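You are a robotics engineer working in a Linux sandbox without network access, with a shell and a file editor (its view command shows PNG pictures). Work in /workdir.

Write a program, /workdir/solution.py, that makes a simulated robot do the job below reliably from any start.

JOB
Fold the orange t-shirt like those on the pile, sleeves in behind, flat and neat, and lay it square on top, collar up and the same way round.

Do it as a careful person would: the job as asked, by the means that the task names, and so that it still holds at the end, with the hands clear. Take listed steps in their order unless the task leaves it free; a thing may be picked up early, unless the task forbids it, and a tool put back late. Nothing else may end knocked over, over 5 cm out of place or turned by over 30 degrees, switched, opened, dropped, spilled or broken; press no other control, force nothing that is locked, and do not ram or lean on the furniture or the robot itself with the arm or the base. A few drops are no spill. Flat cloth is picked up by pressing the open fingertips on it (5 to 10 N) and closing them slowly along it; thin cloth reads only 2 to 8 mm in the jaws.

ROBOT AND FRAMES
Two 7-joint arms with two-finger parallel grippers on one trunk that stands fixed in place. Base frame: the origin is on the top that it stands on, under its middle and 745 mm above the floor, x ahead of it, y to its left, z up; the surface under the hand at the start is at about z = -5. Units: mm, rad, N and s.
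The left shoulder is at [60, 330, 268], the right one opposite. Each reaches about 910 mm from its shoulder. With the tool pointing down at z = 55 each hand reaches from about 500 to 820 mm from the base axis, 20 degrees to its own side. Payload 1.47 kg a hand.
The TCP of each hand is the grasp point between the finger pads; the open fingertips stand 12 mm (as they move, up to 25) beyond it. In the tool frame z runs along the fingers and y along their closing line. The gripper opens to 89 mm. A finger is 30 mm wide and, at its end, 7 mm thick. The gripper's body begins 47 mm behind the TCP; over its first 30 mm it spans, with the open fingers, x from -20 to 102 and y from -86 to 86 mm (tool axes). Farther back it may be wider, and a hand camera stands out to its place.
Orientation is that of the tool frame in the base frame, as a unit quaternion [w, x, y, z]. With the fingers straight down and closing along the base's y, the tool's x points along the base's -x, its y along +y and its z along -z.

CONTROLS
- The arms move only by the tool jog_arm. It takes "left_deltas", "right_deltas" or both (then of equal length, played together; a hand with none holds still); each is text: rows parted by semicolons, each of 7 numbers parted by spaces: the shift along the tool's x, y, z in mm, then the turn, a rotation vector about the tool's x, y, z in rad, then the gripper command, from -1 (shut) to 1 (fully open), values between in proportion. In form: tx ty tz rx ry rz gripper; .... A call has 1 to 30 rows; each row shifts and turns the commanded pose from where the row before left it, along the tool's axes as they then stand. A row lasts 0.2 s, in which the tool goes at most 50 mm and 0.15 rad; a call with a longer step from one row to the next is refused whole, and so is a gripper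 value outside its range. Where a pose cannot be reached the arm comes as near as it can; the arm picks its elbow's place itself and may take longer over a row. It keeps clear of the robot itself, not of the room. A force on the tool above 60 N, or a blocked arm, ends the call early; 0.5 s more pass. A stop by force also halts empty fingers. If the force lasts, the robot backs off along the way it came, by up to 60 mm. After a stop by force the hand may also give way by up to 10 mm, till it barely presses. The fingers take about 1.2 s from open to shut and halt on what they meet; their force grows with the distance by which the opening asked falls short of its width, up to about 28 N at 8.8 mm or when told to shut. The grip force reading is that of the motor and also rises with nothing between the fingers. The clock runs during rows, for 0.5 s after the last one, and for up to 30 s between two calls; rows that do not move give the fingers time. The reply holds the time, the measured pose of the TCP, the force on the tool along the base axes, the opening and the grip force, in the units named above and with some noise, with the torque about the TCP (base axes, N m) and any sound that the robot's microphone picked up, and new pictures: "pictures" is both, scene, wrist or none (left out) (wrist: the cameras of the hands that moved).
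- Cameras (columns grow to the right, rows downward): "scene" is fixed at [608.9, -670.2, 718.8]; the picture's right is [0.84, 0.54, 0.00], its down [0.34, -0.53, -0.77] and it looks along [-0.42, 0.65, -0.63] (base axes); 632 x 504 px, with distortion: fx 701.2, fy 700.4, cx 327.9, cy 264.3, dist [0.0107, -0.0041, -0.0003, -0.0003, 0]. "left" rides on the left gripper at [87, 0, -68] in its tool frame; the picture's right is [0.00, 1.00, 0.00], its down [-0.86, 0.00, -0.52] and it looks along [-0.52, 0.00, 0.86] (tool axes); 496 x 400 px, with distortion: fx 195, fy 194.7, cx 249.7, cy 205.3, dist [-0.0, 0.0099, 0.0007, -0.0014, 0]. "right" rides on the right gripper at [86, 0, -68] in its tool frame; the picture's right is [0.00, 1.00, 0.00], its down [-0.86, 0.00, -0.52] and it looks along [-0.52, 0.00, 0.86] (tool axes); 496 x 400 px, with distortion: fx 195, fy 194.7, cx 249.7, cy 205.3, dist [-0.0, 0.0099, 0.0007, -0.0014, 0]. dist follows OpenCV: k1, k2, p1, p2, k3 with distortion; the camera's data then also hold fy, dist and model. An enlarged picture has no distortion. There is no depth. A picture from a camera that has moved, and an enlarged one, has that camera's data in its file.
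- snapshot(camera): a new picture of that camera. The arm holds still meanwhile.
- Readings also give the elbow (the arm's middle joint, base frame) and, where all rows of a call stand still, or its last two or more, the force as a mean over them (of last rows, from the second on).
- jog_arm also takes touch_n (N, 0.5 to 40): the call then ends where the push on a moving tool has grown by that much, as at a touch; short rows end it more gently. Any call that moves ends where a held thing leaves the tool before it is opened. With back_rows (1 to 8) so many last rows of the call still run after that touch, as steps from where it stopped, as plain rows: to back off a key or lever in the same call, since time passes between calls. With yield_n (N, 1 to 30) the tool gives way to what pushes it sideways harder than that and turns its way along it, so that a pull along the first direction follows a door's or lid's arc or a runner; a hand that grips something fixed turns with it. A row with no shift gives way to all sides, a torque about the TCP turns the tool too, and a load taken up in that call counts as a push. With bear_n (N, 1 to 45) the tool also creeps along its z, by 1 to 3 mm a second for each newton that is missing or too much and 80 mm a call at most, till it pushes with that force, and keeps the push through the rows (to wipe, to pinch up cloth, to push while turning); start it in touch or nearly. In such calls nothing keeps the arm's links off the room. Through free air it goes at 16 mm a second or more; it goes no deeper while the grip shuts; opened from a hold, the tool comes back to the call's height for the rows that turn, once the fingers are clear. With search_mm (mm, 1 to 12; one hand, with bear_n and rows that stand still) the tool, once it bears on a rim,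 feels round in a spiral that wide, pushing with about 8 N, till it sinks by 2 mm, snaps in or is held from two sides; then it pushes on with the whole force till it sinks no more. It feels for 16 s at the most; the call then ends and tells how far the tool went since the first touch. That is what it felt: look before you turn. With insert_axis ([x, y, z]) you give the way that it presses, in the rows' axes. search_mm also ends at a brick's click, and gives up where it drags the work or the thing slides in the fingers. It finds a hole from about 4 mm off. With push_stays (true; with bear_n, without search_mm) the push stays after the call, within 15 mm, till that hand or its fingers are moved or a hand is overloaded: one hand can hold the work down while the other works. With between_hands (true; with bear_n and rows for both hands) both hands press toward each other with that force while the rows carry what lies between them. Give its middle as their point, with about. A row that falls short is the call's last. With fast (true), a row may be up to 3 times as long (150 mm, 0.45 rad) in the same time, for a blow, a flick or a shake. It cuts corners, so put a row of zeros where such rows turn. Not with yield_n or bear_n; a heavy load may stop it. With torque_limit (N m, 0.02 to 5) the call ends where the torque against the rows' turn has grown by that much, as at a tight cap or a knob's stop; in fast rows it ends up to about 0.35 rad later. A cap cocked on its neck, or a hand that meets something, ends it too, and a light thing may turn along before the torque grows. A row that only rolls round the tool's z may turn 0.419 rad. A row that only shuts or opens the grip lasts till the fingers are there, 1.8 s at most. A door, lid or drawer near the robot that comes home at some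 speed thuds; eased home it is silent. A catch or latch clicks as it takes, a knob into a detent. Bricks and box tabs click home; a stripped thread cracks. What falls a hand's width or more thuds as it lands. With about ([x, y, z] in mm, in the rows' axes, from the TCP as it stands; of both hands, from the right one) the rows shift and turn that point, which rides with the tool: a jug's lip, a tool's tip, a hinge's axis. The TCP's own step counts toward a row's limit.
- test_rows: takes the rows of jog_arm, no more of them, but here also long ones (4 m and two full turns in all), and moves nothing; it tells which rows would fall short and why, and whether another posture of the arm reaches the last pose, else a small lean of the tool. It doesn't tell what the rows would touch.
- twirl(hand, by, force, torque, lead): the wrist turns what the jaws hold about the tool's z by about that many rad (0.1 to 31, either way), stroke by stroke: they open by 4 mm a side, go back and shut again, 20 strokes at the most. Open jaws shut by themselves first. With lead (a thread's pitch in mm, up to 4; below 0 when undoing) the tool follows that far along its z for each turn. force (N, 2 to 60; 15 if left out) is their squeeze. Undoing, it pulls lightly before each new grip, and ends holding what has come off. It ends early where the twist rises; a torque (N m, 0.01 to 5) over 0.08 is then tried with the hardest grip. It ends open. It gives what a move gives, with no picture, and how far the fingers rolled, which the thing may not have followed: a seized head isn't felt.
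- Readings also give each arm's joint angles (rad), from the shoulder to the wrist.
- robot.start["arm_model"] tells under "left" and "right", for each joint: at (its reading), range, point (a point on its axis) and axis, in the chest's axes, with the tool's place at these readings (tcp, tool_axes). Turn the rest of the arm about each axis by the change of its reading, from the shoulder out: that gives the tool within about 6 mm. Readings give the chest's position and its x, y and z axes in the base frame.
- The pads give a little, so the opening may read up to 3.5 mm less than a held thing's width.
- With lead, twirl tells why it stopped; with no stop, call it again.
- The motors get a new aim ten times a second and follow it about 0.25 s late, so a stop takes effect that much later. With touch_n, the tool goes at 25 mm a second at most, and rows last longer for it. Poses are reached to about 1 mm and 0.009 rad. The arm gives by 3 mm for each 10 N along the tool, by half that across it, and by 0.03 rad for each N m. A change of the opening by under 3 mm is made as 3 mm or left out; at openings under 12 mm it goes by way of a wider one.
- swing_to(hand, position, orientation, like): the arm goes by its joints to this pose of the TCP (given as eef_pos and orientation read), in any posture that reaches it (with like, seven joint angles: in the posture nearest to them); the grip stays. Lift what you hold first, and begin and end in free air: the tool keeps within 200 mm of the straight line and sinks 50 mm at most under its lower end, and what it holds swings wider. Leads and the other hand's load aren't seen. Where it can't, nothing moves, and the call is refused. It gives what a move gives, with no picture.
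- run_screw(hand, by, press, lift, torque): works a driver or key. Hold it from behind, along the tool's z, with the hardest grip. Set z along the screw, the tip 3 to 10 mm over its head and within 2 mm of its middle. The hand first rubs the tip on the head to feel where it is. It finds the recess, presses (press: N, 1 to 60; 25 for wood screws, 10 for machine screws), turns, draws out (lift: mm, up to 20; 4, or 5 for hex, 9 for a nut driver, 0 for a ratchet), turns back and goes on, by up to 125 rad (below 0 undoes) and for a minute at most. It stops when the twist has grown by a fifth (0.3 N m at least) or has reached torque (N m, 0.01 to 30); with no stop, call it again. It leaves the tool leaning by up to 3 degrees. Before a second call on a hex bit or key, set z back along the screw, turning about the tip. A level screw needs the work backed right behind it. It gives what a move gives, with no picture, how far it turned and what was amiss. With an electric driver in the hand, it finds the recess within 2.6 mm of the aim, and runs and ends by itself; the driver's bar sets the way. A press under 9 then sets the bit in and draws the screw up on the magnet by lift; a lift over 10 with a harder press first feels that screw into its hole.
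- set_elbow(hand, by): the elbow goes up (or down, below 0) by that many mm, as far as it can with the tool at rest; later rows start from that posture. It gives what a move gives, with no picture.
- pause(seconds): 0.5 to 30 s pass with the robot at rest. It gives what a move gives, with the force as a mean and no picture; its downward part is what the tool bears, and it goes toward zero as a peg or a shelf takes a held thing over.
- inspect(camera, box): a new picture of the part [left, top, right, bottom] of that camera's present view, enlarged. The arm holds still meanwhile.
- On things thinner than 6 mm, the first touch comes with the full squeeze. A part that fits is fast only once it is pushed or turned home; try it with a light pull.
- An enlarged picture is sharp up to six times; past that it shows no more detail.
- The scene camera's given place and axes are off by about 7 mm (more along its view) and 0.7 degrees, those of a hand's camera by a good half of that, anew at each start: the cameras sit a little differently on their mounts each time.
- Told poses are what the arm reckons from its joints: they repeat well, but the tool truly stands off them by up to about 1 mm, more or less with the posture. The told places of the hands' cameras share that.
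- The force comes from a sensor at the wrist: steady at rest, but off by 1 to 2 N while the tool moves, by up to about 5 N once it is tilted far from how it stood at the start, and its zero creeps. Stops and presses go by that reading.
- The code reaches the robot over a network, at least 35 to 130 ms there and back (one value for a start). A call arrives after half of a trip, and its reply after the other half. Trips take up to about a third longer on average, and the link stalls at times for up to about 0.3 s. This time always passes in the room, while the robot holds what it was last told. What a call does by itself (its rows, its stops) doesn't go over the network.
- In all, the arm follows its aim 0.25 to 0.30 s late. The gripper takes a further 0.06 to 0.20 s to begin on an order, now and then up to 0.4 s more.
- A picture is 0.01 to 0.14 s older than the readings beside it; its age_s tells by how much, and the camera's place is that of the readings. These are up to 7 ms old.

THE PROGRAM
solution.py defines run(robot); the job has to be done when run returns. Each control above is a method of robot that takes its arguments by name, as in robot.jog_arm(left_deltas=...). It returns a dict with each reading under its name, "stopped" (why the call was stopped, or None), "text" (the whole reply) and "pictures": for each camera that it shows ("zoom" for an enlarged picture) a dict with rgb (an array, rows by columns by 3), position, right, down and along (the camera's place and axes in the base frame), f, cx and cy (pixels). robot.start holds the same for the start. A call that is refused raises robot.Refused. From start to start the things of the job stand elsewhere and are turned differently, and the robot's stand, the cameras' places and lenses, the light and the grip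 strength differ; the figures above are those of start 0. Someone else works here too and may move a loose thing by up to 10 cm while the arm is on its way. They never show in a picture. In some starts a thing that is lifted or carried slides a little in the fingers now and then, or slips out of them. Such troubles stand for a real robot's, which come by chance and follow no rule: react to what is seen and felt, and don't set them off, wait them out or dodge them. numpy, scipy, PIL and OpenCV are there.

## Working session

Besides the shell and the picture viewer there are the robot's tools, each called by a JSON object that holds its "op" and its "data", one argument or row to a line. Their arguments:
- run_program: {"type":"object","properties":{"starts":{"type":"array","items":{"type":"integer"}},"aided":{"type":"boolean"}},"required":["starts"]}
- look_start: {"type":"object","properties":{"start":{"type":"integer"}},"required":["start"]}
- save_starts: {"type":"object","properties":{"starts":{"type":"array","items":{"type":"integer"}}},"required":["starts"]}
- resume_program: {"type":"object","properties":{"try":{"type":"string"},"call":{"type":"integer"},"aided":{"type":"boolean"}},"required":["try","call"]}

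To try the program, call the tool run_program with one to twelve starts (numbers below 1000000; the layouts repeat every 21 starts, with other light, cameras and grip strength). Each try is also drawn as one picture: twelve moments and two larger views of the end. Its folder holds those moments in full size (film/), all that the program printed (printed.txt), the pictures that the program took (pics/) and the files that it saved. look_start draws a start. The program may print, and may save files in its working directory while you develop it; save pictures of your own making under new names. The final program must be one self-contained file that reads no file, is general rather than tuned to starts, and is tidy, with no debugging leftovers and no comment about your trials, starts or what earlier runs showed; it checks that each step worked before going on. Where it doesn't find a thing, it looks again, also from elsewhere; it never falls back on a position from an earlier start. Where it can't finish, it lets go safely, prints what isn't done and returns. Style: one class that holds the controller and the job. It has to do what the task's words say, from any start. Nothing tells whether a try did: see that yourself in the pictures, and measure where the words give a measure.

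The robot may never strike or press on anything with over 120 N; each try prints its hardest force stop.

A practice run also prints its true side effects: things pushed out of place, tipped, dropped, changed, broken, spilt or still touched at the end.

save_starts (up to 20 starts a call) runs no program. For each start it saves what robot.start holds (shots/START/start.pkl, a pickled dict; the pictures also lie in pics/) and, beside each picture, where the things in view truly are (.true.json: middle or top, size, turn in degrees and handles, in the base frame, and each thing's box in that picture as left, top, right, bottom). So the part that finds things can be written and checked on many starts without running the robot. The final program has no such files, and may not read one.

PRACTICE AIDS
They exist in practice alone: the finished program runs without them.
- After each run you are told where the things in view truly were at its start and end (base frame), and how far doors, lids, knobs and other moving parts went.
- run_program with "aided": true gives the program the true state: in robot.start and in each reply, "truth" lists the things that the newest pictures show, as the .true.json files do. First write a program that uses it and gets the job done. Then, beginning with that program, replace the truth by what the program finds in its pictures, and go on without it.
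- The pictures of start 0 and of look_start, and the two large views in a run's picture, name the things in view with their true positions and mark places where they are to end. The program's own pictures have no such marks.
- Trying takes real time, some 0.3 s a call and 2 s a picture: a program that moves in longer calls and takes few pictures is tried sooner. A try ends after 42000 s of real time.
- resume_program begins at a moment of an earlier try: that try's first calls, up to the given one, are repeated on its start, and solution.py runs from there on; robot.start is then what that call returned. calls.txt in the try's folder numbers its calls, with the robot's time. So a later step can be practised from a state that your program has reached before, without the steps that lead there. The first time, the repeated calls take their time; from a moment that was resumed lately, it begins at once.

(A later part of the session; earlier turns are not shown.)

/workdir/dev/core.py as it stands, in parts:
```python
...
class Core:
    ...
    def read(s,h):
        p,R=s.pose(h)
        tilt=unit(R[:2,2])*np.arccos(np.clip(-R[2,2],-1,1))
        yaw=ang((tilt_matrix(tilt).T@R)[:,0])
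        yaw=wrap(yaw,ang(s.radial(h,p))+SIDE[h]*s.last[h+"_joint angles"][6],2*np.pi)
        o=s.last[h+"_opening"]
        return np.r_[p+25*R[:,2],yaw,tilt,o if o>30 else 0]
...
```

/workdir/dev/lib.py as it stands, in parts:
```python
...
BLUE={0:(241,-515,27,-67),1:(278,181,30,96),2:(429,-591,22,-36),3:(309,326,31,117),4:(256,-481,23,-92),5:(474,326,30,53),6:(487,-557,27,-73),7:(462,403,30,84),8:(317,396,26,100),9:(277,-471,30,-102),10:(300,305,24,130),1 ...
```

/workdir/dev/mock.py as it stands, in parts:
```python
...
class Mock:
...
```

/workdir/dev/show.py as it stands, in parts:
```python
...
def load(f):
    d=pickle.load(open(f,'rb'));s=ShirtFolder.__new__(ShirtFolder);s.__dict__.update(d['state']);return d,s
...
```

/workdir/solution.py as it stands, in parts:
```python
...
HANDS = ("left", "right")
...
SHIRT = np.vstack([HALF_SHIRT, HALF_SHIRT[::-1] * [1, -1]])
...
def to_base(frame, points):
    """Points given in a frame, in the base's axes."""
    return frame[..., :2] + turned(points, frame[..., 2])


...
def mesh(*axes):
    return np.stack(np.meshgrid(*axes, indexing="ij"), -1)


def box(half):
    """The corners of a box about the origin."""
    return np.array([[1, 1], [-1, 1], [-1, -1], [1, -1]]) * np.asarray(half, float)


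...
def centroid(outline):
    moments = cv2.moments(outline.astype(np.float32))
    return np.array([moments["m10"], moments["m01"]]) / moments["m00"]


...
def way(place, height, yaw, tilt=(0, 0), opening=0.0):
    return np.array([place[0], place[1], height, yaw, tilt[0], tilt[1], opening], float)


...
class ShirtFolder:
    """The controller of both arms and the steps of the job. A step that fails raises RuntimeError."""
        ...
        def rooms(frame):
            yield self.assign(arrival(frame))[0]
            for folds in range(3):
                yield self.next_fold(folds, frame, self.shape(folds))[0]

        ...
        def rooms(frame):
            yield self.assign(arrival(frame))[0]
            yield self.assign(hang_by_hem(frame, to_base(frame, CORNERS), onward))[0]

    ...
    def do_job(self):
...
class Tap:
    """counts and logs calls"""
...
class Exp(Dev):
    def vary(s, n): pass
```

```bash
cd /workdir && cat src/e_job.py; cat src/z_dev.py dev/build.sh dev/exp.py
```

```text
    def see_shirt(self, places, height=4.0):
        """Looks where the shirt should be, and on until all of it shows. Returns the last map."""
        for _ in range(4):
            cells, warmth = self.look(places, height)
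            outline = outline_of(cells, warmth > 0.45)
            if outline is None:
                outline = self.find_shirt(self.survey())
            elif depth_in(cv2.convexHull(places.astype(np.float32)), outline[::5]).min() > -35:
                break
            places = outline + 20 * unit(outline - centroid(outline))
        else:
            raise RuntimeError("the orange shirt does not come into full view")
        inside = depth_in(outline[::4], cells[::4, ::4].reshape(-1, 2)) > 6
        self.shirt = outline
        self.face_up = np.mean(warmth[::4, ::4].ravel()[inside] < 0.2) * area(outline) > 300
        return cells, warmth

    def find_shirt(self, shots):
        places, warmth = self.warmth(shots, np.array([200, 0]), 900, 10)
        outline = outline_of(places, warmth > 0.4)
        if outline is None:
            raise RuntimeError("no orange shirt is in sight")
        return outline

    def see_pile(self):
        """Measures the pile's top shirt; its frame heads toward the collar."""
        for _ in range(4):
            places, warmth = self.look(to_base(self.pile, box(self.pile_half + 25)), self.pile_height - 10)
            outline = outline_of(places, warmth < -0.3)
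            if outline is None:
                self.find_pile(self.survey())
                continue
            pile, half = fit_box(outline, 0)
            shifted = norm(pile[:2] - self.pile[:2])
            pile, half = fit_box(outline, pile[2] + QUARTER * np.argmax(half))
            points = to_frame(pile, outline)
            ends = points[np.abs(points[:, 1]) < 0.7 * half[1], 0]
            neckline_ahead = np.ptp(ends[ends > 0]) > np.ptp(ends[ends < 0])
            self.pile, self.pile_half = pile + (0, 0, 0 if neckline_ahead else np.pi), half + 3
            self.pile_shape = to_frame(self.pile, outline)
            if shifted < 30:
                return
        raise RuntimeError("the pile does not come into full view")

    # ---------------------------------------------------------------- planning

    def site(self, footprint, pairs, rooms, wanted):
        """The frame, heading about as wanted, where a footprint lies freely and the arms have room for their jobs.

        The footprint and the pairs of places that the hands must reach together are given in that frame, and
        rooms yields the room for each job there.
        """
        frames = mesh(np.arange(0, 680, 20.0), np.arange(-520, 521, 20.0), np.arange(-20, 22) * 0.15).reshape(-1, 1, 3)
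        merit = -5 * np.abs(frames[:, 0, 2])
        frames = frames + (0, 0, wanted)
        merit -= 0.02 * norm(to_base(frames[:, 0], footprint.mean(0)) - (380, 0))
        merit += np.minimum(self.clearance(to_base(frames, footprint)).min(1), 0)
        bound = np.full(len(frames), 15.0)
        for pair in pairs:
            spots = to_base(frames, pair)
            left, right = (280 - np.abs(norm(spots - self.shoulder[hand][:2]) - 450) for hand in HANDS)
            reach = np.maximum(np.minimum(left[:, 0], right[:, 1]), np.minimum(left[:, 1], right[:, 0]))
            to_walls = np.min(self.walls[:, 2] - spots @ self.walls[:, :2].T, axis=(1, 2), initial=1e3)
            bound = np.min([bound, reach, to_walls - 60, norm(spots).min(1) - 85], axis=0)
        likely = np.argsort(-merit - 2 * bound)[:5000]
        frames, merit, bound = frames[likely], merit[likely], bound[likely]
        middle = centroid(footprint)
        cover = np.vstack([along_outline(middle + share * (footprint - middle), 35) for share in (1, 0.6, 0.2)])
        merit += np.minimum(self.clearance(to_base(frames, cover)).min(1), 30)
        spots, found = to_base(frames, np.vstack(pairs)), [(-np.inf, 0)]
        while len(found) < 90 and max(found)[0] < (merit + 2 * bound).max() - 2:
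            best, room = np.argmax(merit + 2 * bound), 15
            for left_over in rooms(frames[best, 0]):
                room = min(room, left_over)
                if merit[best] + 2 * room < max(found)[0] - 30:
                    break
            found.append((merit[best] + 2 * room, best))
            bound = np.minimum(bound, max(room, -40) + 0.45 * norm(spots - spots[best]).max(1))
        return frames[max(found)[1], 0]

    def shape(self, folds):
        """The outline that the shirt should have after so many folds, in the frame of its hem."""
        half = self.pile_half[1] - 2
        if folds == 3:
            return along_outline(box((LENGTH / 4, half)) + (LENGTH / 4 - 12, 0), 4)
        outline = along_outline(SHIRT, 4)
        for side in (1, -1)[:folds]:
            outline = along_outline(outline[side * outline[:, 1] < half], 4)
        return outline

    def next_fold(self, folds, frame, outline):
        """The room for the next fold of a shirt that lies in a frame, and the hands' tracks."""
        if folds == 2:
            return self.choose(fold_down(frame, outline))
        return self.choose(fold_side(frame, outline, (1, -1)[folds] * (self.pile_half[1] - 4)))

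    def folding_site(self, arrival):
        """Where the shirt is best folded; arrival gives the tracks that lay it in a frame."""
        def rooms(frame):
            yield self.assign(arrival(frame))[0]
            for folds in range(3):
                yield self.next_fold(folds, frame, self.shape(folds))[0]

        pairs = [CORNERS, CORNERS + (LENGTH + 50, 0), np.array([HEM, SLEEVE]), np.array([HEM, SLEEVE]) * (1, -1)]
        return self.site(SHIRT, pairs, rooms, self.pile[2] + np.pi)

    def staging_site(self, footprint, pair, arrival, onward):
        """Where the shirt is best laid face up, to be turned over from there onto the onward site."""
        def rooms(frame):
            yield self.assign(arrival(frame))[0]
            yield self.assign(hang_by_hem(frame, to_base(frame, CORNERS), onward))[0]

        return self.site(footprint, [CORNERS, pair], rooms, onward[2] + np.pi)

    def tow_routes(self, packet, half):
        """Ways to tow the folded shirt onto the pile: merit, the side that is held, and the shirt's frames."""
        share = np.linspace(0, 1, 11)[:, None]
        blend = np.hstack([(1 - share) ** 3, 3 * share * (1 - share) ** 2, 3 * share ** 2 * (1 - share), share ** 3])
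        least = wrap(self.pile[2] - packet[2])
        bends = [np.zeros(2)] + [length * toward(angle) for length in (120, 260) for angle in (0, 1.2, -1.2, 2.2, -2.2)]
        for side, turn, pull, push, run_up in itertools.product(
                (1, -1), (least, least - np.sign(least) * 2 * np.pi), bends, bends, (0, 70)):
            out, tail = side * QUARTER, np.array([(along, -side * half[1]) for along in (-half[0], 0, half[0])])
            first, last = to_base(packet, tail[1]), to_base(self.pile, tail[1] - (0, side * (6 + run_up)))
            path = blend @ [first, first + turned(pull, packet[2] + out), last - turned(push, self.pile[2] + out), last]
            angles = packet[2] + turn * np.r_[share[:, 0], 1]
            path = np.vstack([path, last + run_up * toward(self.pile[2] + out)])
            frames = np.c_[path - turned(tail[1], angles), angles]
            tails = to_base(frames[:, None], tail)
            steps = turned(np.diff(tails, axis=0), -(angles[1:, None] + angles[:-1, None]) / 2 - out)
            near = self.to_pile(tails).min(1) < 30
            cover = to_base(frames[1:, None], along_outline(box((half[0], 70)) + tail[1] + (0, 70 * side), 50))
            merit = (2 * min(self.to_stands(cover).min(), self.on_table(tails[1:]).min() + 30, 15)
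                     + 0.5 * np.minimum(steps[..., 0], 0).sum() - 0.02 * np.abs(steps).sum()
                     - np.abs(steps[..., 1]).mean(1) @ (0.05 + 0.6 * near[1:]) - abs(turn) * (5 + 40 * near.mean()))
            yield merit, side, frames

    def tow(self, packet, half):
        """The room for the best way to tow the folded shirt onto the pile, and the hand's track."""
        found = []
        for merit, side, frames in sorted(self.tow_routes(packet, half), key=lambda route: -route[0])[:150]:
            if found and max(option[0] for option in found) > merit:
                break
            points = to_frame(packet, self.shirt)
            edge = (side * points[np.abs(points[:, 0] - 10) < 15, 1]).max()
            grip, lift = scoop(side, edge), hoist(side, edge)
            step_up = way((0, 0), self.pile_height + 2, 0)
            tails = to_base(frames[:, None], [(along, -side * half[1]) for along in (-half[0], 0, half[0])])
            climbed = np.clip(1 - self.to_pile(tails).min(1) / 70, 0, 1)
            goal = np.r_[to_base(self.pile, (0, 7 * side)), frames[-1, 2]]
            track = np.vstack([placed(packet, np.vstack([grip, lift[:-1]])) + self.on_pile(packet[:2]) * step_up,
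                               *(placed(frame, lift[-1:]) + share * step_up for frame, share in zip(frames, climbed)),
                               placed(goal, np.vstack([lift[-2::-1], grip[::-1], raised(grip[0], 90)])) + step_up])
            room, tracks = self.assign([track], shares=(1,))
            found.append((merit + 5 * min(room - 15, 0), room, tracks))
        return max(found, key=lambda option: option[0])[1:]

    # ---------------------------------------------------------------- handling cloth

    def on_pile(self, place):
        return self.to_pile(place) < -10

    def reach_for(self, room, tracks):
        if room < -10:
            raise RuntimeError("the arms have no room for the next step")
        self.approach(tracks, 100)
        self.taken = {hand: track[0] for hand, track in tracks.items()}

    def take_hold(self, room, tracks):
        """Pinches the cloth where the tracks begin. Returns the rest of each hand's track."""
        for track in tracks.values():
            track[:2, 2] += self.pile_height * self.on_pile(track[0, :2])
        self.reach_for(room, tracks)
        empty = list(tracks)
        for wider in (0, 12, 26):
            spots = {hand: tracks[hand][0] + way((0, 0), 0, 0, opening=wider) for hand in empty}
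            self.move({hand: [raised(spot, spot[2] + 25), spot] for hand, spot in spots.items()}, step=30)
            self.move({hand: [spot] * 4 + [np.r_[spot[:6], 0]] for hand, spot in spots.items()}, bear_n=7)
            empty = [hand for hand in tracks if not self.holds(hand)]
            if not empty:
                return {hand: track[1:] for hand, track in tracks.items()}
            self.move({hand: release(self.state[hand], (0, 0))[:1] for hand in empty})
        raise RuntimeError("the fingers did not catch the cloth")

    def holds(self, hand):
        return 1.4 < self.reading[hand + "_opening"] < 18

    def let_go(self):
        """Lays what the hands hold back where they took it, opens them and lifts them clear."""
        def try_move(tracks):
            try:
                if tracks:
                    self.move(tracks)
            except RuntimeError as trouble:
                print(f"While letting go: {trouble}.")

        for hand in HANDS:
            if not self.holds(hand):
                try_move({hand: [np.r_[self.state[hand][:6], max(self.state[hand][6], 40)]]})
        if any(self.holds(hand) for hand in HANDS):
            try_move({hand: [way(spot, spot[2] + (14 if self.holds(hand) else 70), spot[3], spot[4:6],
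                                 self.state[hand][6])] for hand, spot in self.taken.items()})
        try_move({hand: [np.r_[state[:6], max(state[6], 40)]] for hand, state in self.state.items()})
        try_move({hand: [raised(state, 150)] for hand, state in self.state.items()})

    def attempt(self, step, *arguments):
        """Runs a step, and lets go safely if it fails. Tells whether it went through."""
        try:
            step(*arguments)
            return True
        except RuntimeError as trouble:
            print(f"Trouble in {step.__name__}: {trouble}.")
            self.let_go()
            return False

    # ---------------------------------------------------------------- the job

    def get_ready(self):
        """Finds the table, the pile and the shirt, and feels the heights of the first two."""
        shots = self.survey()
        self.read_room(shots)
        self.shirt = self.find_shirt(shots)
        places = mesh(np.arange(200, 600, 25.0), np.arange(-400, 401, 25.0)).reshape(-1, 2)
        free = np.minimum(self.clearance(places), -depth_in(self.shirt, places))
        level = self.touch(places[np.argmax(np.minimum(free, 130) - 0.1 * norm(places - (400, 0)))], 60, -25)
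        self.table_z += level
        self.state = {hand: state - way((0, 0), level, 0) for hand, state in self.state.items()}
        self.read_room(shots)
        self.pile_height = self.touch(self.pile[:2], 90, 10)
        self.see_pile()

    def lies_as(self, folds):
        """Whether the shirt, as last seen, lies as it should after so many folds. If so, its frame is kept."""
        shape = self.shape(folds)
        body = shape[np.abs(shape[:, 1]) < HEM[1] + 3]
        guess = self.frame + np.r_[centroid(self.shirt) - to_base(self.frame, centroid(shape)), 0]
        frame = fit_points(body, self.shirt, guess)
        missing = -depth_in(self.shirt, to_base(frame, body)).min()
        surplus = -depth_in(shape, to_frame(frame, self.shirt[::2])).min()
        if missing > 32 or surplus > 25 or self.face_up != (folds == 3):
            return False
        self.frame = frame
        return True

    def trail_out(self, site):
        """Draws the heap out by its most jutting tip. Returns its two ends, the one that was held first."""
        middle = centroid(self.shirt)
        tip = self.shirt[np.argmax(norm(self.shirt - middle))]
        inward = heading(middle - tip)
        spot = tip + 12 * toward(inward)
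        yaw = max((inward + turn for turn in (0, 0.7, -0.7, QUARTER)),
                  key=lambda yaw: min(self.assign([np.array(pinch(spot, yaw, 32))])[0], 20))
        ends = np.array([(440, 0), (10, 0)])

        def pull(lane):
            return self.assign(trail(spot, yaw, lane, wrap(lane[2] - inward - 1.7)))

        def rooms(lane):
            yield pull(lane)[0]
            yield self.choose(hang_by_ends(to_base(lane, ends), site))[0]

        lane = self.site(np.array([(-20, 0), (40, 100), (300, 70), (480, 0), (300, -70), (40, -100)]), [ends], rooms,
                         site[2] + QUARTER)
        self.move(self.take_hold(*pull(lane)))
        self.see_shirt(to_base(lane, box((250, 140)) + (230, 0)))
        held = outermost(self.shirt, toward(lane[2]))
        return [held, self.shirt[np.argmax(norm(self.shirt - held))]]

    def free_hem(self, onward):
        """Hangs the shirt by two tips, and by others in turn, till they are the sleeves and the hem falls free."""
        tips = np.array([(320, 205), (320, -205)])
        self.frame = site = self.staging_site(np.array([(0, 165), (290, 180), (290, -180), (0, -165)]), tips,
                                              lambda frame: next(hang_by_ends(to_base(frame, tips), frame)), onward)
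        ends = self.trail_out(site)
        for exchanged in (1, 0, 1, 0):
            spots = np.array([end + 10 * unit(self.shirt[norm(self.shirt - end) < 40].mean(0) - end) for end in ends])
            self.move(self.take_hold(*self.choose(hang_by_ends(spots, site))))
            self.see_shirt(to_base(site, [(-10, 200), (360, 260), (360, -260), (-10, -200)]))
            if find_hem(self.shirt, site[2]):
                return
            ends = [outermost(self.shirt, toward(site[2] + 1.1 * side)) for side in (1, -1)]
            ends[exchanged] = outermost(self.shirt, -toward(site[2]))
        raise RuntimeError("the hem does not come free")

    def turn_over(self, hem, onward):
        """Lifts the shirt by its hem, shakes the sleeves down and lays it out on its other face."""
        def arrival(frame):
            return hang_by_hem(*hem, frame)

        if self.face_up:
            site = self.folding_site(arrival)
        else:
            site = self.staging_site(SHIRT, CORNERS + (LENGTH + 50, 0), arrival, onward)
        tracks = self.take_hold(*self.assign(arrival(site)))
        self.frame = site
        self.move({hand: track[:3] for hand, track in tracks.items()})
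        self.move({hand: [raised(track[2], 540), track[2]] * 3 for hand, track in tracks.items()},
                  step=130, turn=0.38, fast=True)
        self.move({hand: track[3:] for hand, track in tracks.items()})
        self.see_shirt(to_base(site, SHIRT))

    def spread(self):
        """Brings the shirt to lie flat on its face."""
        onward = self.folding_site(lay_by_hem)
        self.see_shirt(self.shirt, 8)
        for _ in range(8):
            hem = self.frame is not None and find_hem(self.shirt, self.frame[2])
            if not (self.attempt(self.turn_over, hem, onward) if hem else self.attempt(self.free_hem, onward)):
                self.see_shirt(self.shirt, 8)
            elif hem and self.lies_as(0):
                return
        raise RuntimeError("the shirt does not come to lie flat on its face")

    def fold_once(self, folds):
        plan = self.next_fold(folds, self.frame, to_frame(self.frame, self.shirt))
        self.move(self.take_hold(*plan), step=35)

    def fold(self):
        """Folds both sides in, and then the collar half over the hem half."""
        folds = 0
        for _ in range(6):
            self.attempt(self.fold_once, folds)
            self.see_shirt(to_base(self.frame, self.shape(folds + 1)), (8, 8, 14)[folds])
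            if self.lies_as(folds + 1):
                folds += 1
            elif not self.lies_as(folds):
                break
            if folds == 3:
                return
        raise RuntimeError("a fold did not come out neatly")

    def lay_on_pile(self):
        room, tracks = self.tow(*fit_box(self.shirt, self.frame[2] + np.pi))
        self.reach_for(room, tracks)
        (hand, track), = tracks.items()
        shut = np.argmin(track[:, 6]) + 1
        self.move({hand: [raised(track[0], track[0, 2] + 35), *track[:shut]]})
        if not self.holds(hand):
            raise RuntimeError("the fingers did not catch the folded shirt")
        try:
            self.move({hand: track[shut:]}, step=32)
        finally:
            self.frame[2] += self.state[hand][3] - track[0, 3]

    def stack(self):
        """Lays the folded shirt on the pile, and shifts it there till it lies square."""
        self.see_pile()
        for _ in range(4):
            self.attempt(self.lay_on_pile)
            cells, warmth = self.see_shirt(to_base(self.pile, box(self.pile_half + 10)), self.pile_height + 8)
            rim = outline_of(cells, (warmth > 0.45) | (warmth < -0.3))
            bare = to_frame(self.pile, rim[depth_in(self.shirt, rim) < -8])
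            if not self.on_pile(centroid(self.shirt)):
                self.see_shirt(self.shirt, 14)
            elif len(bare) > 30:
                back = fit_points(bare, self.pile_shape, np.zeros(3))
                self.pile = np.r_[to_base(self.pile, to_frame(back, np.zeros(2))), self.pile[2] - back[2]]
            if not self.lies_as(3):
                raise RuntimeError("the folded shirt came undone")
            points = to_frame(self.pile, self.shirt)
            overhang = np.r_[points.max(0) - self.pile_half, -points.min(0) - self.pile_half]
            if -18 < overhang.min() and overhang.max() < 15:
                return
        raise RuntimeError("the folded shirt does not come to lie square on the pile")

    def fold_and_stack(self):
        self.spread()
        self.fold()
        self.stack()

    def do_job(self):
        if not any(self.attempt(self.get_ready) for _ in range(3)):
            print("Not done: the shirt and the pile could not both be found, so nothing is folded.")
        elif not any(self.attempt(self.fold_and_stack) for _ in range(ROUNDS)):
            print("Not done: the orange shirt does not lie neatly folded on the pile.")
        else:
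            print("Done: the orange shirt lies folded on the pile.")


import pickle, os, sys, time, glob, traceback, json
class Tap:
    """counts and logs calls"""
    def __init__(s, robot):
        s.r = robot; s.start = robot.start; s.Refused = robot.Refused; s.n = 0; s.last = robot.start; s.t0 = time.time()
        s.out = open("log.txt", "w")
    def log(s, m): print(f"#{s.n} [{time.time()-s.t0:.0f}s t={s.last.get('t')}] {m}", file=s.out, flush=True)
    def __getattr__(s, name):
        def call(**kw):
            who = "<".join(f.name for f in traceback.extract_stack()[-2:-5:-1])
            s.n += 1
            try: r = getattr(s.r, name)(**kw)
            except s.Refused as e: s.log(f"REFUSED {name} {e}"); raise
            s.last = r
            if "left_joint angles" in r:
                f = lambda v: " ".join(f"{x:.0f}" for x in v)
                sh = [x[x.find("("):] for x in r["text"].split("\n") if "out of reach" in x]
                s.log(f"  {who} {'STOP '+r['stopped'] if r['stopped'] else ''} " + " | ".join(f"{f(r[h+'_eef_pos'])} o={r[h+'_opening']} F={f(r[h+'_contact_force'])} j3={r[h+'_joint angles'][2]:.1f} j5={r[h+'_joint angles'][4]:.1f} j7={r[h+'_joint angles'][6]:.1f}" for h in HANDS) + (f" SHORT {sh}" if sh else ""))
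            return r
        return call
def tstr(r):
    for t in r.get("truth", []):
        if t["name"].startswith("orange"):
            return f"own={np.array(t['own_corners']).astype(int).tolist()} neck={np.array(t['neck']).astype(int).tolist()} open={t['lies_open']} top={t['top_z']}"
class Dev(ShirtFolder):
    k = 0
    def look(s, places, height=4.0, *a, **kw):
        out = super().look(places, height, *a, **kw); r = s.robot.last
        name = next(f.name for f in traceback.extract_stack()[-2::-1] if f.name not in ("see_shirt", "look"))
        s.k += 1; hand = min(HANDS, key=lambda h: norm(s.read_pose(h)[0] - r["pictures"]["zoom"]["position"]))
        pickle.dump(dict(pic=r["pictures"]["zoom"], truth=r.get("truth"), hand=hand, places=places, height=height, n=s.robot.n, t=r.get("t"),
                         state={k: v for k, v in s.__dict__.items() if k not in ("robot", "lens")}), open(f"{s.k:02d}_{name}.pkl", "wb"))
        s.robot.log(f"LOOK {s.k:02d}_{name} z={s.table_z:.1f} {tstr(r)}")
        return out
    def reach_for(s, r, t):
        s.robot.log(f"HOLD room={r:.0f} " + " ".join(f"{h}:{np.round(v[0,:2]).tolist()} yaw={v[0,3]:.1f} tilt={norm(v[-1,4:6]):.2f}" for h, v in t.items()))
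        return super().reach_for(r, t)
    def lies_as(s, folds):
        shape = s.shape(folds); ok = super().lies_as(folds); body = shape[np.abs(shape[:, 1]) < HEM[1] + 3]
        frame = fit_points(body, s.shirt, s.frame + np.r_[centroid(s.shirt) - to_base(s.frame, centroid(shape)), 0])
        s.robot.log(f"LIES {folds} {ok} miss={-depth_in(s.shirt, to_base(frame, body)).min():.0f} sur={-depth_in(shape, to_frame(frame, s.shirt)).min():.0f} up={s.face_up} {frame.round(2)}")
        return ok
    def attempt(s, step, *a):
        def logged(*a):
            try: step(*a)
            except RuntimeError as e: s.robot.log(f"TROUBLE {step.__name__}: {e}"); raise
        logged.__name__ = step.__name__
        if time.time() - s.robot.t0 > LIMIT: raise TimeoutError("dev limit")
        return super().attempt(logged, *a)
LIMIT = 3000
def run(robot):
    tap = Tap(robot); n = int(os.getcwd().split("start")[-1])
    try:
        if robot.start["t"] == 0: s = Exp(tap); s.vary(n); s.do_job()
        else:
            d = pickle.load(open(glob.glob(f"/workdir/runs/{RESUME[n]}*.pkl")[0], "rb"))
            s = Exp.__new__(Exp); s.__dict__.update(d["state"]); s.robot = tap; tap.n = d["n"]
            s.lens = {h: pickle.load(open("/workdir/shots/0/start.pkl", "rb"))["pictures"][h] for h in HANDS}
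            s.resumed(n)
    except Exception as e:
        tap.log("FAILED " + traceback.format_exc()); print("failed:", repr(e)[:150])
#!/bin/bash
cd /workdir; cat src/[a-y]_*.py src/z_dev.py dev/exp.py > solution.py; python3 -m py_compile solution.py; rm -rf __pycache__
RESUME = {}
ROUNDS = 1
class Exp(Dev):
    def vary(s, n): pass
```

```bash
cd /workdir && cat dev/dry.py dev/mock.py dev/why.py dev/plan.py dev/fin.py dev/show.py dev/rows.py dev/lib.py dev/ed.py
```

```text
"""dry run of the job's motions with ideal cloth"""
import sys,os;os.environ['OMP_NUM_THREADS']=os.environ['OPENBLAS_NUM_THREADS']='1';sys.path.insert(0,'/workdir/dev')
from lib import *
import mock,traceback
exec(open('/workdir/solution.py').read())
ROOMS=pickle.load(open('/workdir/runs/rooms.pkl','rb'))
class Dry(Exp):
    def survey(s):
        st=dict(s.state)
        for f in(.8,-.4): s.move({h:[way(w,450,f*w[3],opening=89)] for h,w in st.items()})
        shots=[(h,r['pictures'][h]) for r in survey(s.i) for h in HANDS];s.read_room(shots);s.fake=None;return shots
    def read_room(s,shots):
        for k in('edges','walls','mount','white','pile','pile_half'): setattr(s,k,ROOMS[s.i][k])
    def move(s,tracks,**k):
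        if 'touch_n' in k:
            (h,t),=tracks.items();t[0][2]=0 if t[0][2]<0 else 40;super().move(tracks);raise RuntimeError('touch')
        super().move(tracks,**k)
    def look(s,*a,**k): s.warmth=lambda *a:None;ShirtFolder.look(s,*a,**k)
    def see_pile(s):
        s.look(to_base(s.pile,box(s.pile_half+25)));s.pile=np.r_[BLUE[s.i][:2],np.radians(BLUE[s.i][3]+90)];s.pile_half=np.array([108,89.])
    def site(s,*a,**k): s.lastsite=super().site(*a,**k);return s.lastsite
    def see_shirt(s,places,height=4):
        s.look(places);fr=sys._getframe(1);who=fr.f_code.co_name;L=fr.f_locals;pr=0
        if who=='trail_out': o=to_base(s.lastsite,[(0,0),(60,-30),(300,-40),(470,0),(300,50),(60,90),(60,30)])
        elif who=='free_hem': o=to_base(L['site'],[(0,159),(0,-159),(240,-160),(290,-230),(290,230),(240,160)])
        elif who=='shake_out': o=to_base(L['site'],SHIRT[::-1])
        elif who=='fold_sides': o=cv2.convexHull(places.astype(np.float32))[:,0] if np.ptp(L['shape'][:,1])<200 else places[::-1]
        else: o=places;pr=2000*(who!='spread')
        s.shirt=along_outline(np.array(o,float),2);return s.shirt,pr
if __name__=='__main__':
  for n in map(int,sys.argv[1:]):
    os.makedirs(f'/tmp/mock/start{n}',exist_ok=True);os.chdir(f'/tmp/mock/start{n}')
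    m=mock.Mock(n);m.nw=5;s=Dry(Tap(m));s.i=n%21;s.vary(n);t0=time.time()
    try: s.do_job();print(n,'ok',m.st['t'],m.n,round(time.time()-t0),[l.split('room=')[1].split()[0] for l in open('log.txt') if 'HOLD' in l])
    except RuntimeError as e: print(n,'FAILED',e,[f.name for f in traceback.extract_tb(e.__traceback__)][2:])
"""dry run: kinematic stand-in that returns canned pictures"""
import sys,os,pickle,json,copy,runpy,numpy as np
from scipy.spatial.transform import Rotation as Rot
sys.path.insert(0,'/workdir/dev')
import base
class Mock:
    class Refused(Exception): pass
    def __init__(s,n):
        s.start=pickle.load(open(f'/workdir/shots/{n%21}/start.pkl','rb'))
        s.start['truth']=json.load(open(f'/workdir/shots/{n%21}/pics/000_scene.true.json'))['things']
        s.st=copy.deepcopy(s.start)
        base.truth(s.st)['own_corners']=[[470,100,0],[400,140,0],[400,-100,290],[400,-200,0]] if n<21 else [[470,100,0],[400,140,0],[420,160,0],[400,-200,0]]
        s.k={h:base.Kin(s.start['arm_model'][h],np.array(s.start['chest position'])) for h in base.HANDS};s.q={h:np.array(s.start[h+'_joint angles']) for h in base.HANDS};s.n=0
    def check(s,poses):
        for h,(p,R) in poses.items():
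            s.q[h][2]*=0.8;s.q[h],e=s.k[h].ik(p,R,s.q[h]);s.st[h+'_joint angles']=list(s.q[h])
            if e>0.01 and s.cnt()and s.warn!=(s.n,h): s.warn=(s.n,h);print('call',s.n,h,'unreachable',p.round(),s.q[h].round(2))
        g=base.gap(*[base.balls(s.k[h],s.q[h]) for h in base.HANDS])
        if g<0 and s.cnt() and s.warn!=(s.n,'c'): s.warn=(s.n,'c');print('call',s.n,'collision',g,{h:v[0].round() for h,v in poses.items()})
    warn=None;nw=0
    def cnt(s): s.nw+=1;return s.nw<8
    def R(s,h): q=s.st[h+'_orientation'];return Rot.from_quat([*q[1:],q[0]]).as_matrix()
    def set(s,h,p,R):
        q=Rot.from_matrix(R).as_quat();s.st[h+'_orientation']=[q[3],*q[:3]];s.st[h+'_eef_pos']=list(map(float,p))
        pic=s.st['pictures'][h];pic['position']=p+R@[87,0,-68];pic['right']=R[:,1];pic['down']=R@[-.857,0,-.515];pic['along']=R@[-.515,0,.857]
    def out(s): return copy.deepcopy(s.st)
    def fake(s,own,neck): t=base.truth(s.st);t['own_corners']=own;t['neck']=neck
    def jog_arm(s,**k):
        s.n+=1;tr={}
        for h in('left','right'):
            if h+'_deltas' in k:
                p,R=np.array(s.st[h+'_eef_pos']),s.R(h);rows=k[h+'_deltas'].split(';');assert len(rows)<=30
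                for r in rows:
                    v=np.array(r.split(),float);m=3 if k.get('fast') else 1
                    assert np.linalg.norm(v[:3])<=50*m and abs(v[6])<=1,v
                    assert np.linalg.norm(v[3:6])<=.15*m or (np.abs(v[[0,1,2,3,4]]).max()==0 and abs(v[5])<.419),v
                    p=p+R@v[:3];R=R@Rot.from_rotvec(v[3:6]).as_matrix();tr.setdefault(h,[]).append((p,R))
                s.set(h,p,R);s.st[h+'_opening']=max(4.5,(v[6]+1)*44.5)
        for i in range(len(rows)): s.check({h:t[i] for h,t in tr.items()})
        s.st['t']=round(s.st['t']+.5+.2*len(rows),1);return s.out()
    def swing_to(s,hand,position,orientation,like=None):
        s.n+=1;s.q[hand]=np.array(like)
        s.set(hand,np.array(position),Rot.from_quat([*orientation[1:],orientation[0]]).as_matrix());return s.out()
    def snapshot(s,camera): return s.out()
    def pause(s,seconds): return s.out()
    def inspect(s,camera,box): o=s.out();o['pictures']['zoom']=o['pictures'][camera];return o
if __name__=='__main__':
    for n in sys.argv[1:]:
        os.makedirs(f'/tmp/mock/start{n}',exist_ok=True);os.chdir(f'/tmp/mock/start{n}')
        m=Mock(int(n));runpy.run_path('/workdir/solution.py')['run'](m);print(n,'ok',m.st['t'])
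import sys;sys.path.insert(0,'/workdir/dev')
from plan import *
import textwrap,re
src=open('/workdir/src/c_arm.py').read()
b=textwrap.dedent(src[src.index("    def body("):src.index("    @staticmethod\n    def room_between")]).replace("np.min(room, axis=0)","np.array(room)").replace("def body","def body_terms")
exec(b)
def why(s,roles):
    r,tr=s.assign(roles);N=['roll','strain','lean','table']+['wall']*len(s.walls)+['own','other','foot','bracket','mast','pile'];o=[];B=[]
    for h,t in tr.items():
        c,R=body_terms(s,h,t);B.append(c)
        o+=[(R[k].min(),f"{h[0]}:{N[k]}@{R[k].argmin()/3:.1f}") for k in range(len(R))]
    if len(B)==2:
        g=norm(B[0][:,:,None]-B[1][:,None])-RADII[:,None]-RADII;k=np.unravel_index(g.argmin(),g.shape);o.append((g.min(),f"arms{k[1]}-{k[2]}@{k[0]/3:.1f}"))
    return " ".join(f"{n}={v:.0f}" for v,n in sorted(o)[:3])
if __name__=='__main__':
  for i,F in((8,(165,0,0)),(8,(120,-60,-.2)),(4,(165,0,0)),(4,(560,0,np.pi)),(8,(370,-200,1.57)),(3,(110,-100,-.6))):
    s=room(i);F=np.array(F,float);print(i,F)
    for j in [lay_by_hem(F),*s.folding_jobs(F)]:print('   ',why(s,j))
import sys,os;os.environ['OMP_NUM_THREADS']=os.environ['OPENBLAS_NUM_THREADS']='1';sys.path.insert(0,'/workdir/dev')
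from lib import *
def room(i):
    s=ShirtFolder.__new__(ShirtFolder);s.__dict__.update(pickle.load(open('/workdir/runs/rooms.pkl','rb'))[i])
    s.pile=np.r_[BLUE[i][:2],np.radians(BLUE[i][3]+90)];s.pile_half=np.array([110,90.]);return s
def canvas(s):
    im=np.full((280,400,3),255,np.uint8)
    def px(p): p=np.asarray(p);return np.c_[(800-p[:,1])/4,(880-p[:,0])/4].astype(np.int32)
    P=mesh(880-4*np.arange(280.),800-4*np.arange(400.));im[s.clearance(P)<0]=190
    im[(s.walls[:,2]-P@s.walls[:,:2].T).min(-1)<0]=(90,140,90)
    def draw(p,c,closed=True): cv2.polylines(im,[px(p)],closed,c,1,cv2.LINE_AA)
    draw(to_base(s.pile,[(0,0),(110,0)]),(255,0,0))
    return im,draw
def one(i):
    s=room(i);t0=time.time();s.shirt=s.heap
    down=s.folding_site(lay_by_hem);im,draw=canvas(s);R=[];t1=time.time()
    class Stop(Exception):pass
    def th(r,t): R.extend([round(r),list(t)[0]]);draw(list(t.values())[0],(0,0,255),False);raise Stop
    s.take_hold=th
    try:s.free_hem(down)
    except Stop:pass
    up=s.frame;t2=time.time()
    draw(to_base(down,SHIRT),(0,120,255));draw(to_base(up,[(320,220),(0,160),(0,-160),(320,-220)]),(200,0,200),False);draw(s.heap,(0,0,0))
    ends=np.array([(320, 205), (320, -205)]);s.shirt=to_base(down,along_outline(s.shape(3),2))
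    pk=fit_box(s.shirt,down[2]+np.pi);r,t=s.tow(*pk);(h,t),=t.items();draw(t,(0,160,0),False);m=max(x[0] for x in s.tow_routes(*pk))
    for w in t[13:25]: draw(w[:2]+80*unit(w[4:6])+np.outer((110,-110),toward(w[3])),(100,200,100))
    print(i,down.round(1),'clear',round(s.clearance(to_base(down,along_outline(SHIRT,10))).min()),[round(s.assign(lay_by_hem(down))[0])]+[round(s.next_fold(k,down,s.shape(k))[0]) for k in range(3)],'up',[round(s.assign(j)[0]) for j in (next(hang_by_ends(to_base(up,ends),up)),hang_by_hem(up,to_base(up,CORNERS),down))],R,'tow',round(r),h,round(m),round(t[-1,3]-t[0,3],1),'time',round(t1-t0),round(t2-t1),round(time.time()-t2),flush=True)
    return im
if __name__=='__main__':
  import multiprocessing as mp
  L=list(map(int,sys.argv[1:])) or range(20)
  mont(mp.Pool(2).map(one,L,1),'/workdir/dev/m.png',5,labels=list(map(str,L)))
"""final views in the pile's true frame"""
import sys;sys.path.insert(0,'/workdir/dev')
from show import *
def fin(f,size=400):
    n=int(re.findall(r'start(\d+)',f)[0]);b=BLUE[n%21];fr=np.r_[b[:2],np.radians(b[3]+90)]
    im,px,d,s=top(f,size,170,fr[2],fr[:2],55)
    cv2.polylines(im,[px(to_base(fr,box((114.5,94.5))))],True,(255,255,255),1)
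    for t in d['truth'] or []:
        if t['name'].startswith('orange'): cv2.putText(im,f"th {t['top_z']-b[2]-10.5:.0f} {t.get('size')}",(100,size-8),0,.5,(0,0,0),1)
    return im
if __name__=='__main__':
    F=files(sys.argv[1]);mont([fin(f) for f in F]+[cv2.resize(cv2.imread(g),(400,320)) for g in sys.argv[2:]],'/workdir/dev/m.png',5,labels=[f.split('/')[-2][:4]+label(f) for f in F]+[g[5:] for g in sys.argv[2:]])
"""python3 dev/show.py 'glob' cols size : top-down views of saved looks"""
import sys;sys.path.insert(0,'/workdir/dev')
from lib import *
import re
def load(f):
    d=pickle.load(open(f,'rb'));s=ShirtFolder.__new__(ShirtFolder);s.__dict__.update(d['state']);return d,s
def top(f,size=380,half=None,ang=0,centre=None,height=None):
    d,s=load(f);pl=d['places'];c=(pl.min(0)+pl.max(0))/2 if centre is None else centre
    half=half or np.abs(pl-c).max()+40
    ax=np.linspace(half,-half,size);P=c+turned(mesh(ax,ax),ang)
    cam=camera_of(d['pic'],s.mount[d['hand']])
    px=pixels_of(d['pic'],(at_height(P,s.table_z+(d['height'] if height is None else height))-cam[0])@cam[1].T).astype(np.float32)
    im=cv2.remap(np.ascontiguousarray(d['pic']['rgb'][...,::-1]),px,None,cv2.INTER_LINEAR)
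    def topx(p): return ((half-turned(np.asarray(p,float)-c,-ang))[:,::-1]*(size-1)/2/half).round().astype(np.int32)
    cv2.line(im,(5,size-5),(5+int(100*size/2/half),size-5),(255,0,0),2)
    return im,topx,d,s
def files(pat):
    return sorted(sum((glob.glob('/workdir/runs/'+p+'*.pkl') for p in pat.split(',')),[]),key=lambda f:[int(x) for x in re.findall(r'\d+',f)])
def label(f): return re.sub(r'.*start(\d+)/(.*).pkl',r'\1 \2',f)
if __name__=='__main__':
    F=files(sys.argv[1]);size=int(sys.argv[3]);half=float(sys.argv[4]) if len(sys.argv)>4 else None
    mont([top(f,size,half)[0] for f in F],'/workdir/dev/m.png',int(sys.argv[2]),labels=[label(f) for f in F])
"""python3 dev/rows.py RUN size half names [starts]: one row per start"""
import sys;sys.path.insert(0,'/workdir/dev')
from show import *
run,size,half,names=sys.argv[1],int(sys.argv[2]),float(sys.argv[3]) or None,sys.argv[4].split(',')
R=[]
for n in sys.argv[5:] or sorted((d.split('start')[-1] for d in glob.glob(f'/workdir/runs/{run}_start*')),key=int):
    F=files(','.join(f'{run}_start{n}/*{x}' for x in names))
    if F: R.append(F)
w=max(map(len,R));ims=[];L=[]
for F in R:
    ims+=[top(f,size,half)[0] for f in F]+[np.zeros((size,size,3),np.uint8)]*(w-len(F));L+=[label(f) for f in F]+['']*(w-len(F))
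mont(ims,'/workdir/dev/m.png',w*max(1,2000//(w*size)),labels=L)
import sys,glob,pickle,time,json;sys.path.insert(0,'/workdir/dev')
from mont import mont
import numpy as np,cv2
exec("".join(open(f).read() for f in sorted(glob.glob('/workdir/src/[a-y]_*.py'))))
np.set_printoptions(precision=2,suppress=True,linewidth=170)
def survey(i): return pickle.load(open(glob.glob(f'/workdir/runs/02[01]_start{i}/survey.pkl')[0],'rb'))
class R0:
    class Refused(Exception): pass
    def __init__(s,st): s.start=st
BLUE={0:(241,-515,27,-67),1:(278,181,30,96),2:(429,-591,22,-36),3:(309,326,31,117),4:(256,-481,23,-92),5:(474,326,30,53),6:(487,-557,27,-73),7:(462,403,30,84),8:(317,396,26,100),9:(277,-471,30,-102),10:(300,305,24,130),11:(349,539,29,96),12:(238,121,28,92),13:(351,439,22,99),14:(394,403,24,75),15:(443,-270,31,-24),16:(62,-570,25,-103),17:(369,-346,23,-97),18:(178,-85,22,-98),19:(286,157,27,116)}
def sub(f,a,b):
    f='/workdir/'+f;s=open(f).read();assert a in s,a;open(f,'w').write(s.replace(a,b))
def span(f,a,b,new):
    f='/workdir/'+f;s=open(f).read();i=s.index(a);j=s.index(b,i+1) if b else len(s);open(f,'w').write(s[:i]+new+s[j:])
```

```bash
cd /workdir && cat > dev/dry.py <<'EOF'
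"""dry run of the job's motions with ideal cloth"""
import sys,os;os.environ['OMP_NUM_THREADS']=os.environ['OPENBLAS_NUM_THREADS']='1';sys.path.insert(0,'/workdir/dev')
from lib import *
import mock,traceback
exec(open('/workdir/solution.py').read())
ROOMS=pickle.load(open('/workdir/runs/rooms.pkl','rb'))
class Dry(Exp):
    def survey(s):
        st=dict(s.state)
        for f in(.8,-.4): s.move({h:[way(w,450,f*w[3],opening=89)] for h,w in st.items()})
        return [(h,r['pictures'][h]) for r in survey(s.i) for h in HANDS]
    def read_room(s,shots):
        for k in('edges','walls','mount','white','pile','pile_half'): setattr(s,k,ROOMS[s.i][k])
        s.fake=ROOMS[s.i]['heap'];s.up=False
    def move(s,tracks,**k):
        if 'touch_n' in k:
            (h,t),=tracks.items();t[0][2]=0 if t[0][2]<0 else 40;super().move(tracks);raise RuntimeError('touch')
        super().move(tracks,**k)
    def site(s,*a,**k): s.lastsite=super().site(*a,**k);return s.lastsite
    def look(s,places,height=4):
        fr=sys._getframe(2);who=fr.f_code.co_name;L=fr.f_locals;P=np.r_[BLUE[s.i][:2],np.radians(BLUE[s.i][3]+90)]
        if who=='trail_out': s.fake=to_base(s.lastsite,[(0,0),(60,-30),(300,-40),(470,0),(300,50),(60,90),(60,30)])
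        elif who=='free_hem': s.fake=to_base(L['site'],[(0,159),(0,-159),(240,-160),(290,-230),(290,230),(240,160)]);s.up=True
        elif who=='turn_over': s.fake=to_base(L['site'],SHIRT[::-1]);s.up=not s.up
        elif who=='fold': s.fake=places;s.up=L['folds']==2
        elif who=='stack' and sys._getframe(1).f_code.co_name=='see_shirt': s.fake=to_base(P,box((109,90)))
        def warmth(shots,centre,half,height):
            cells=centre+mesh(*[np.linspace(-half,half,500)]*2);w=np.zeros((500,500),np.float32)
            def fill(p,v): cv2.fillPoly(w,[((p-centre+half)*499/2/half).round().astype(np.int32)[:,::-1]],v)
            fill(to_base(P,[(107,87),(-107,87),(-107,-87),(107,-87),(107,-45),(95,0),(107,45)]),-.6);fill(s.fake,1)
            if s.up: fill(centroid(s.fake)+box((20,20)),0)
            return cells,w
        s.warmth=warmth;out=ShirtFolder.look(s,places,height);del s.warmth;return out
def one(n):
    os.makedirs(f'/tmp/mock/start{n}',exist_ok=True);os.chdir(f'/tmp/mock/start{n}')
    m=mock.Mock(n);m.nw=8;s=Dry(Tap(m));s.i=n%21;s.vary(n);t0=time.time()
    s.do_job();print(n,m.st['t'],m.n,round(time.time()-t0),[l.split('room=')[1].split()[0] for l in open('log.txt') if 'HOLD' in l],flush=True)
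if __name__=='__main__':
    import multiprocessing as mp
    mp.Pool(2).map(one,list(map(int,sys.argv[1:])) or range(20),1)
EOF
dev/build.sh; time python3 dev/dry.py 0 8 4 9 2>&1 | tail -30
```

```text
Done: the orange shirt lies folded on the pile.
0 150.3 51 17 ['57', '10', '22', '30', '37', '34', '68']
Done: the orange shirt lies folded on the pile.
4 150.5 51 13 ['57', '57', '19', '23', '29', '27', '71']
Trouble in free_hem: there is no free way for the arms.
Trouble in free_hem: there is no free way for the arms.
Trouble in free_hem: there is no free way for the arms.
Trouble in free_hem: there is no free way for the arms.
Trouble in free_hem: there is no free way for the arms.
Trouble in free_hem: there is no free way for the arms.
Trouble in free_hem: there is no free way for the arms.
Trouble in free_hem: there is no free way for the arms.
Trouble in fold_and_stack: the shirt does not come to lie flat on its face.
Not done: the orange shirt does not lie neatly folded on the pile.
8 52.7 47 32 ['57', '57', '57', '57', '57', '57', '57', '57']
Done: the orange shirt lies folded on the pile.
9 145.5 51 8 ['57', '55', '36', '23', '17', '17', '59']
real	0m37.734s
user	1m7.545s
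sys	0m1.190s
```

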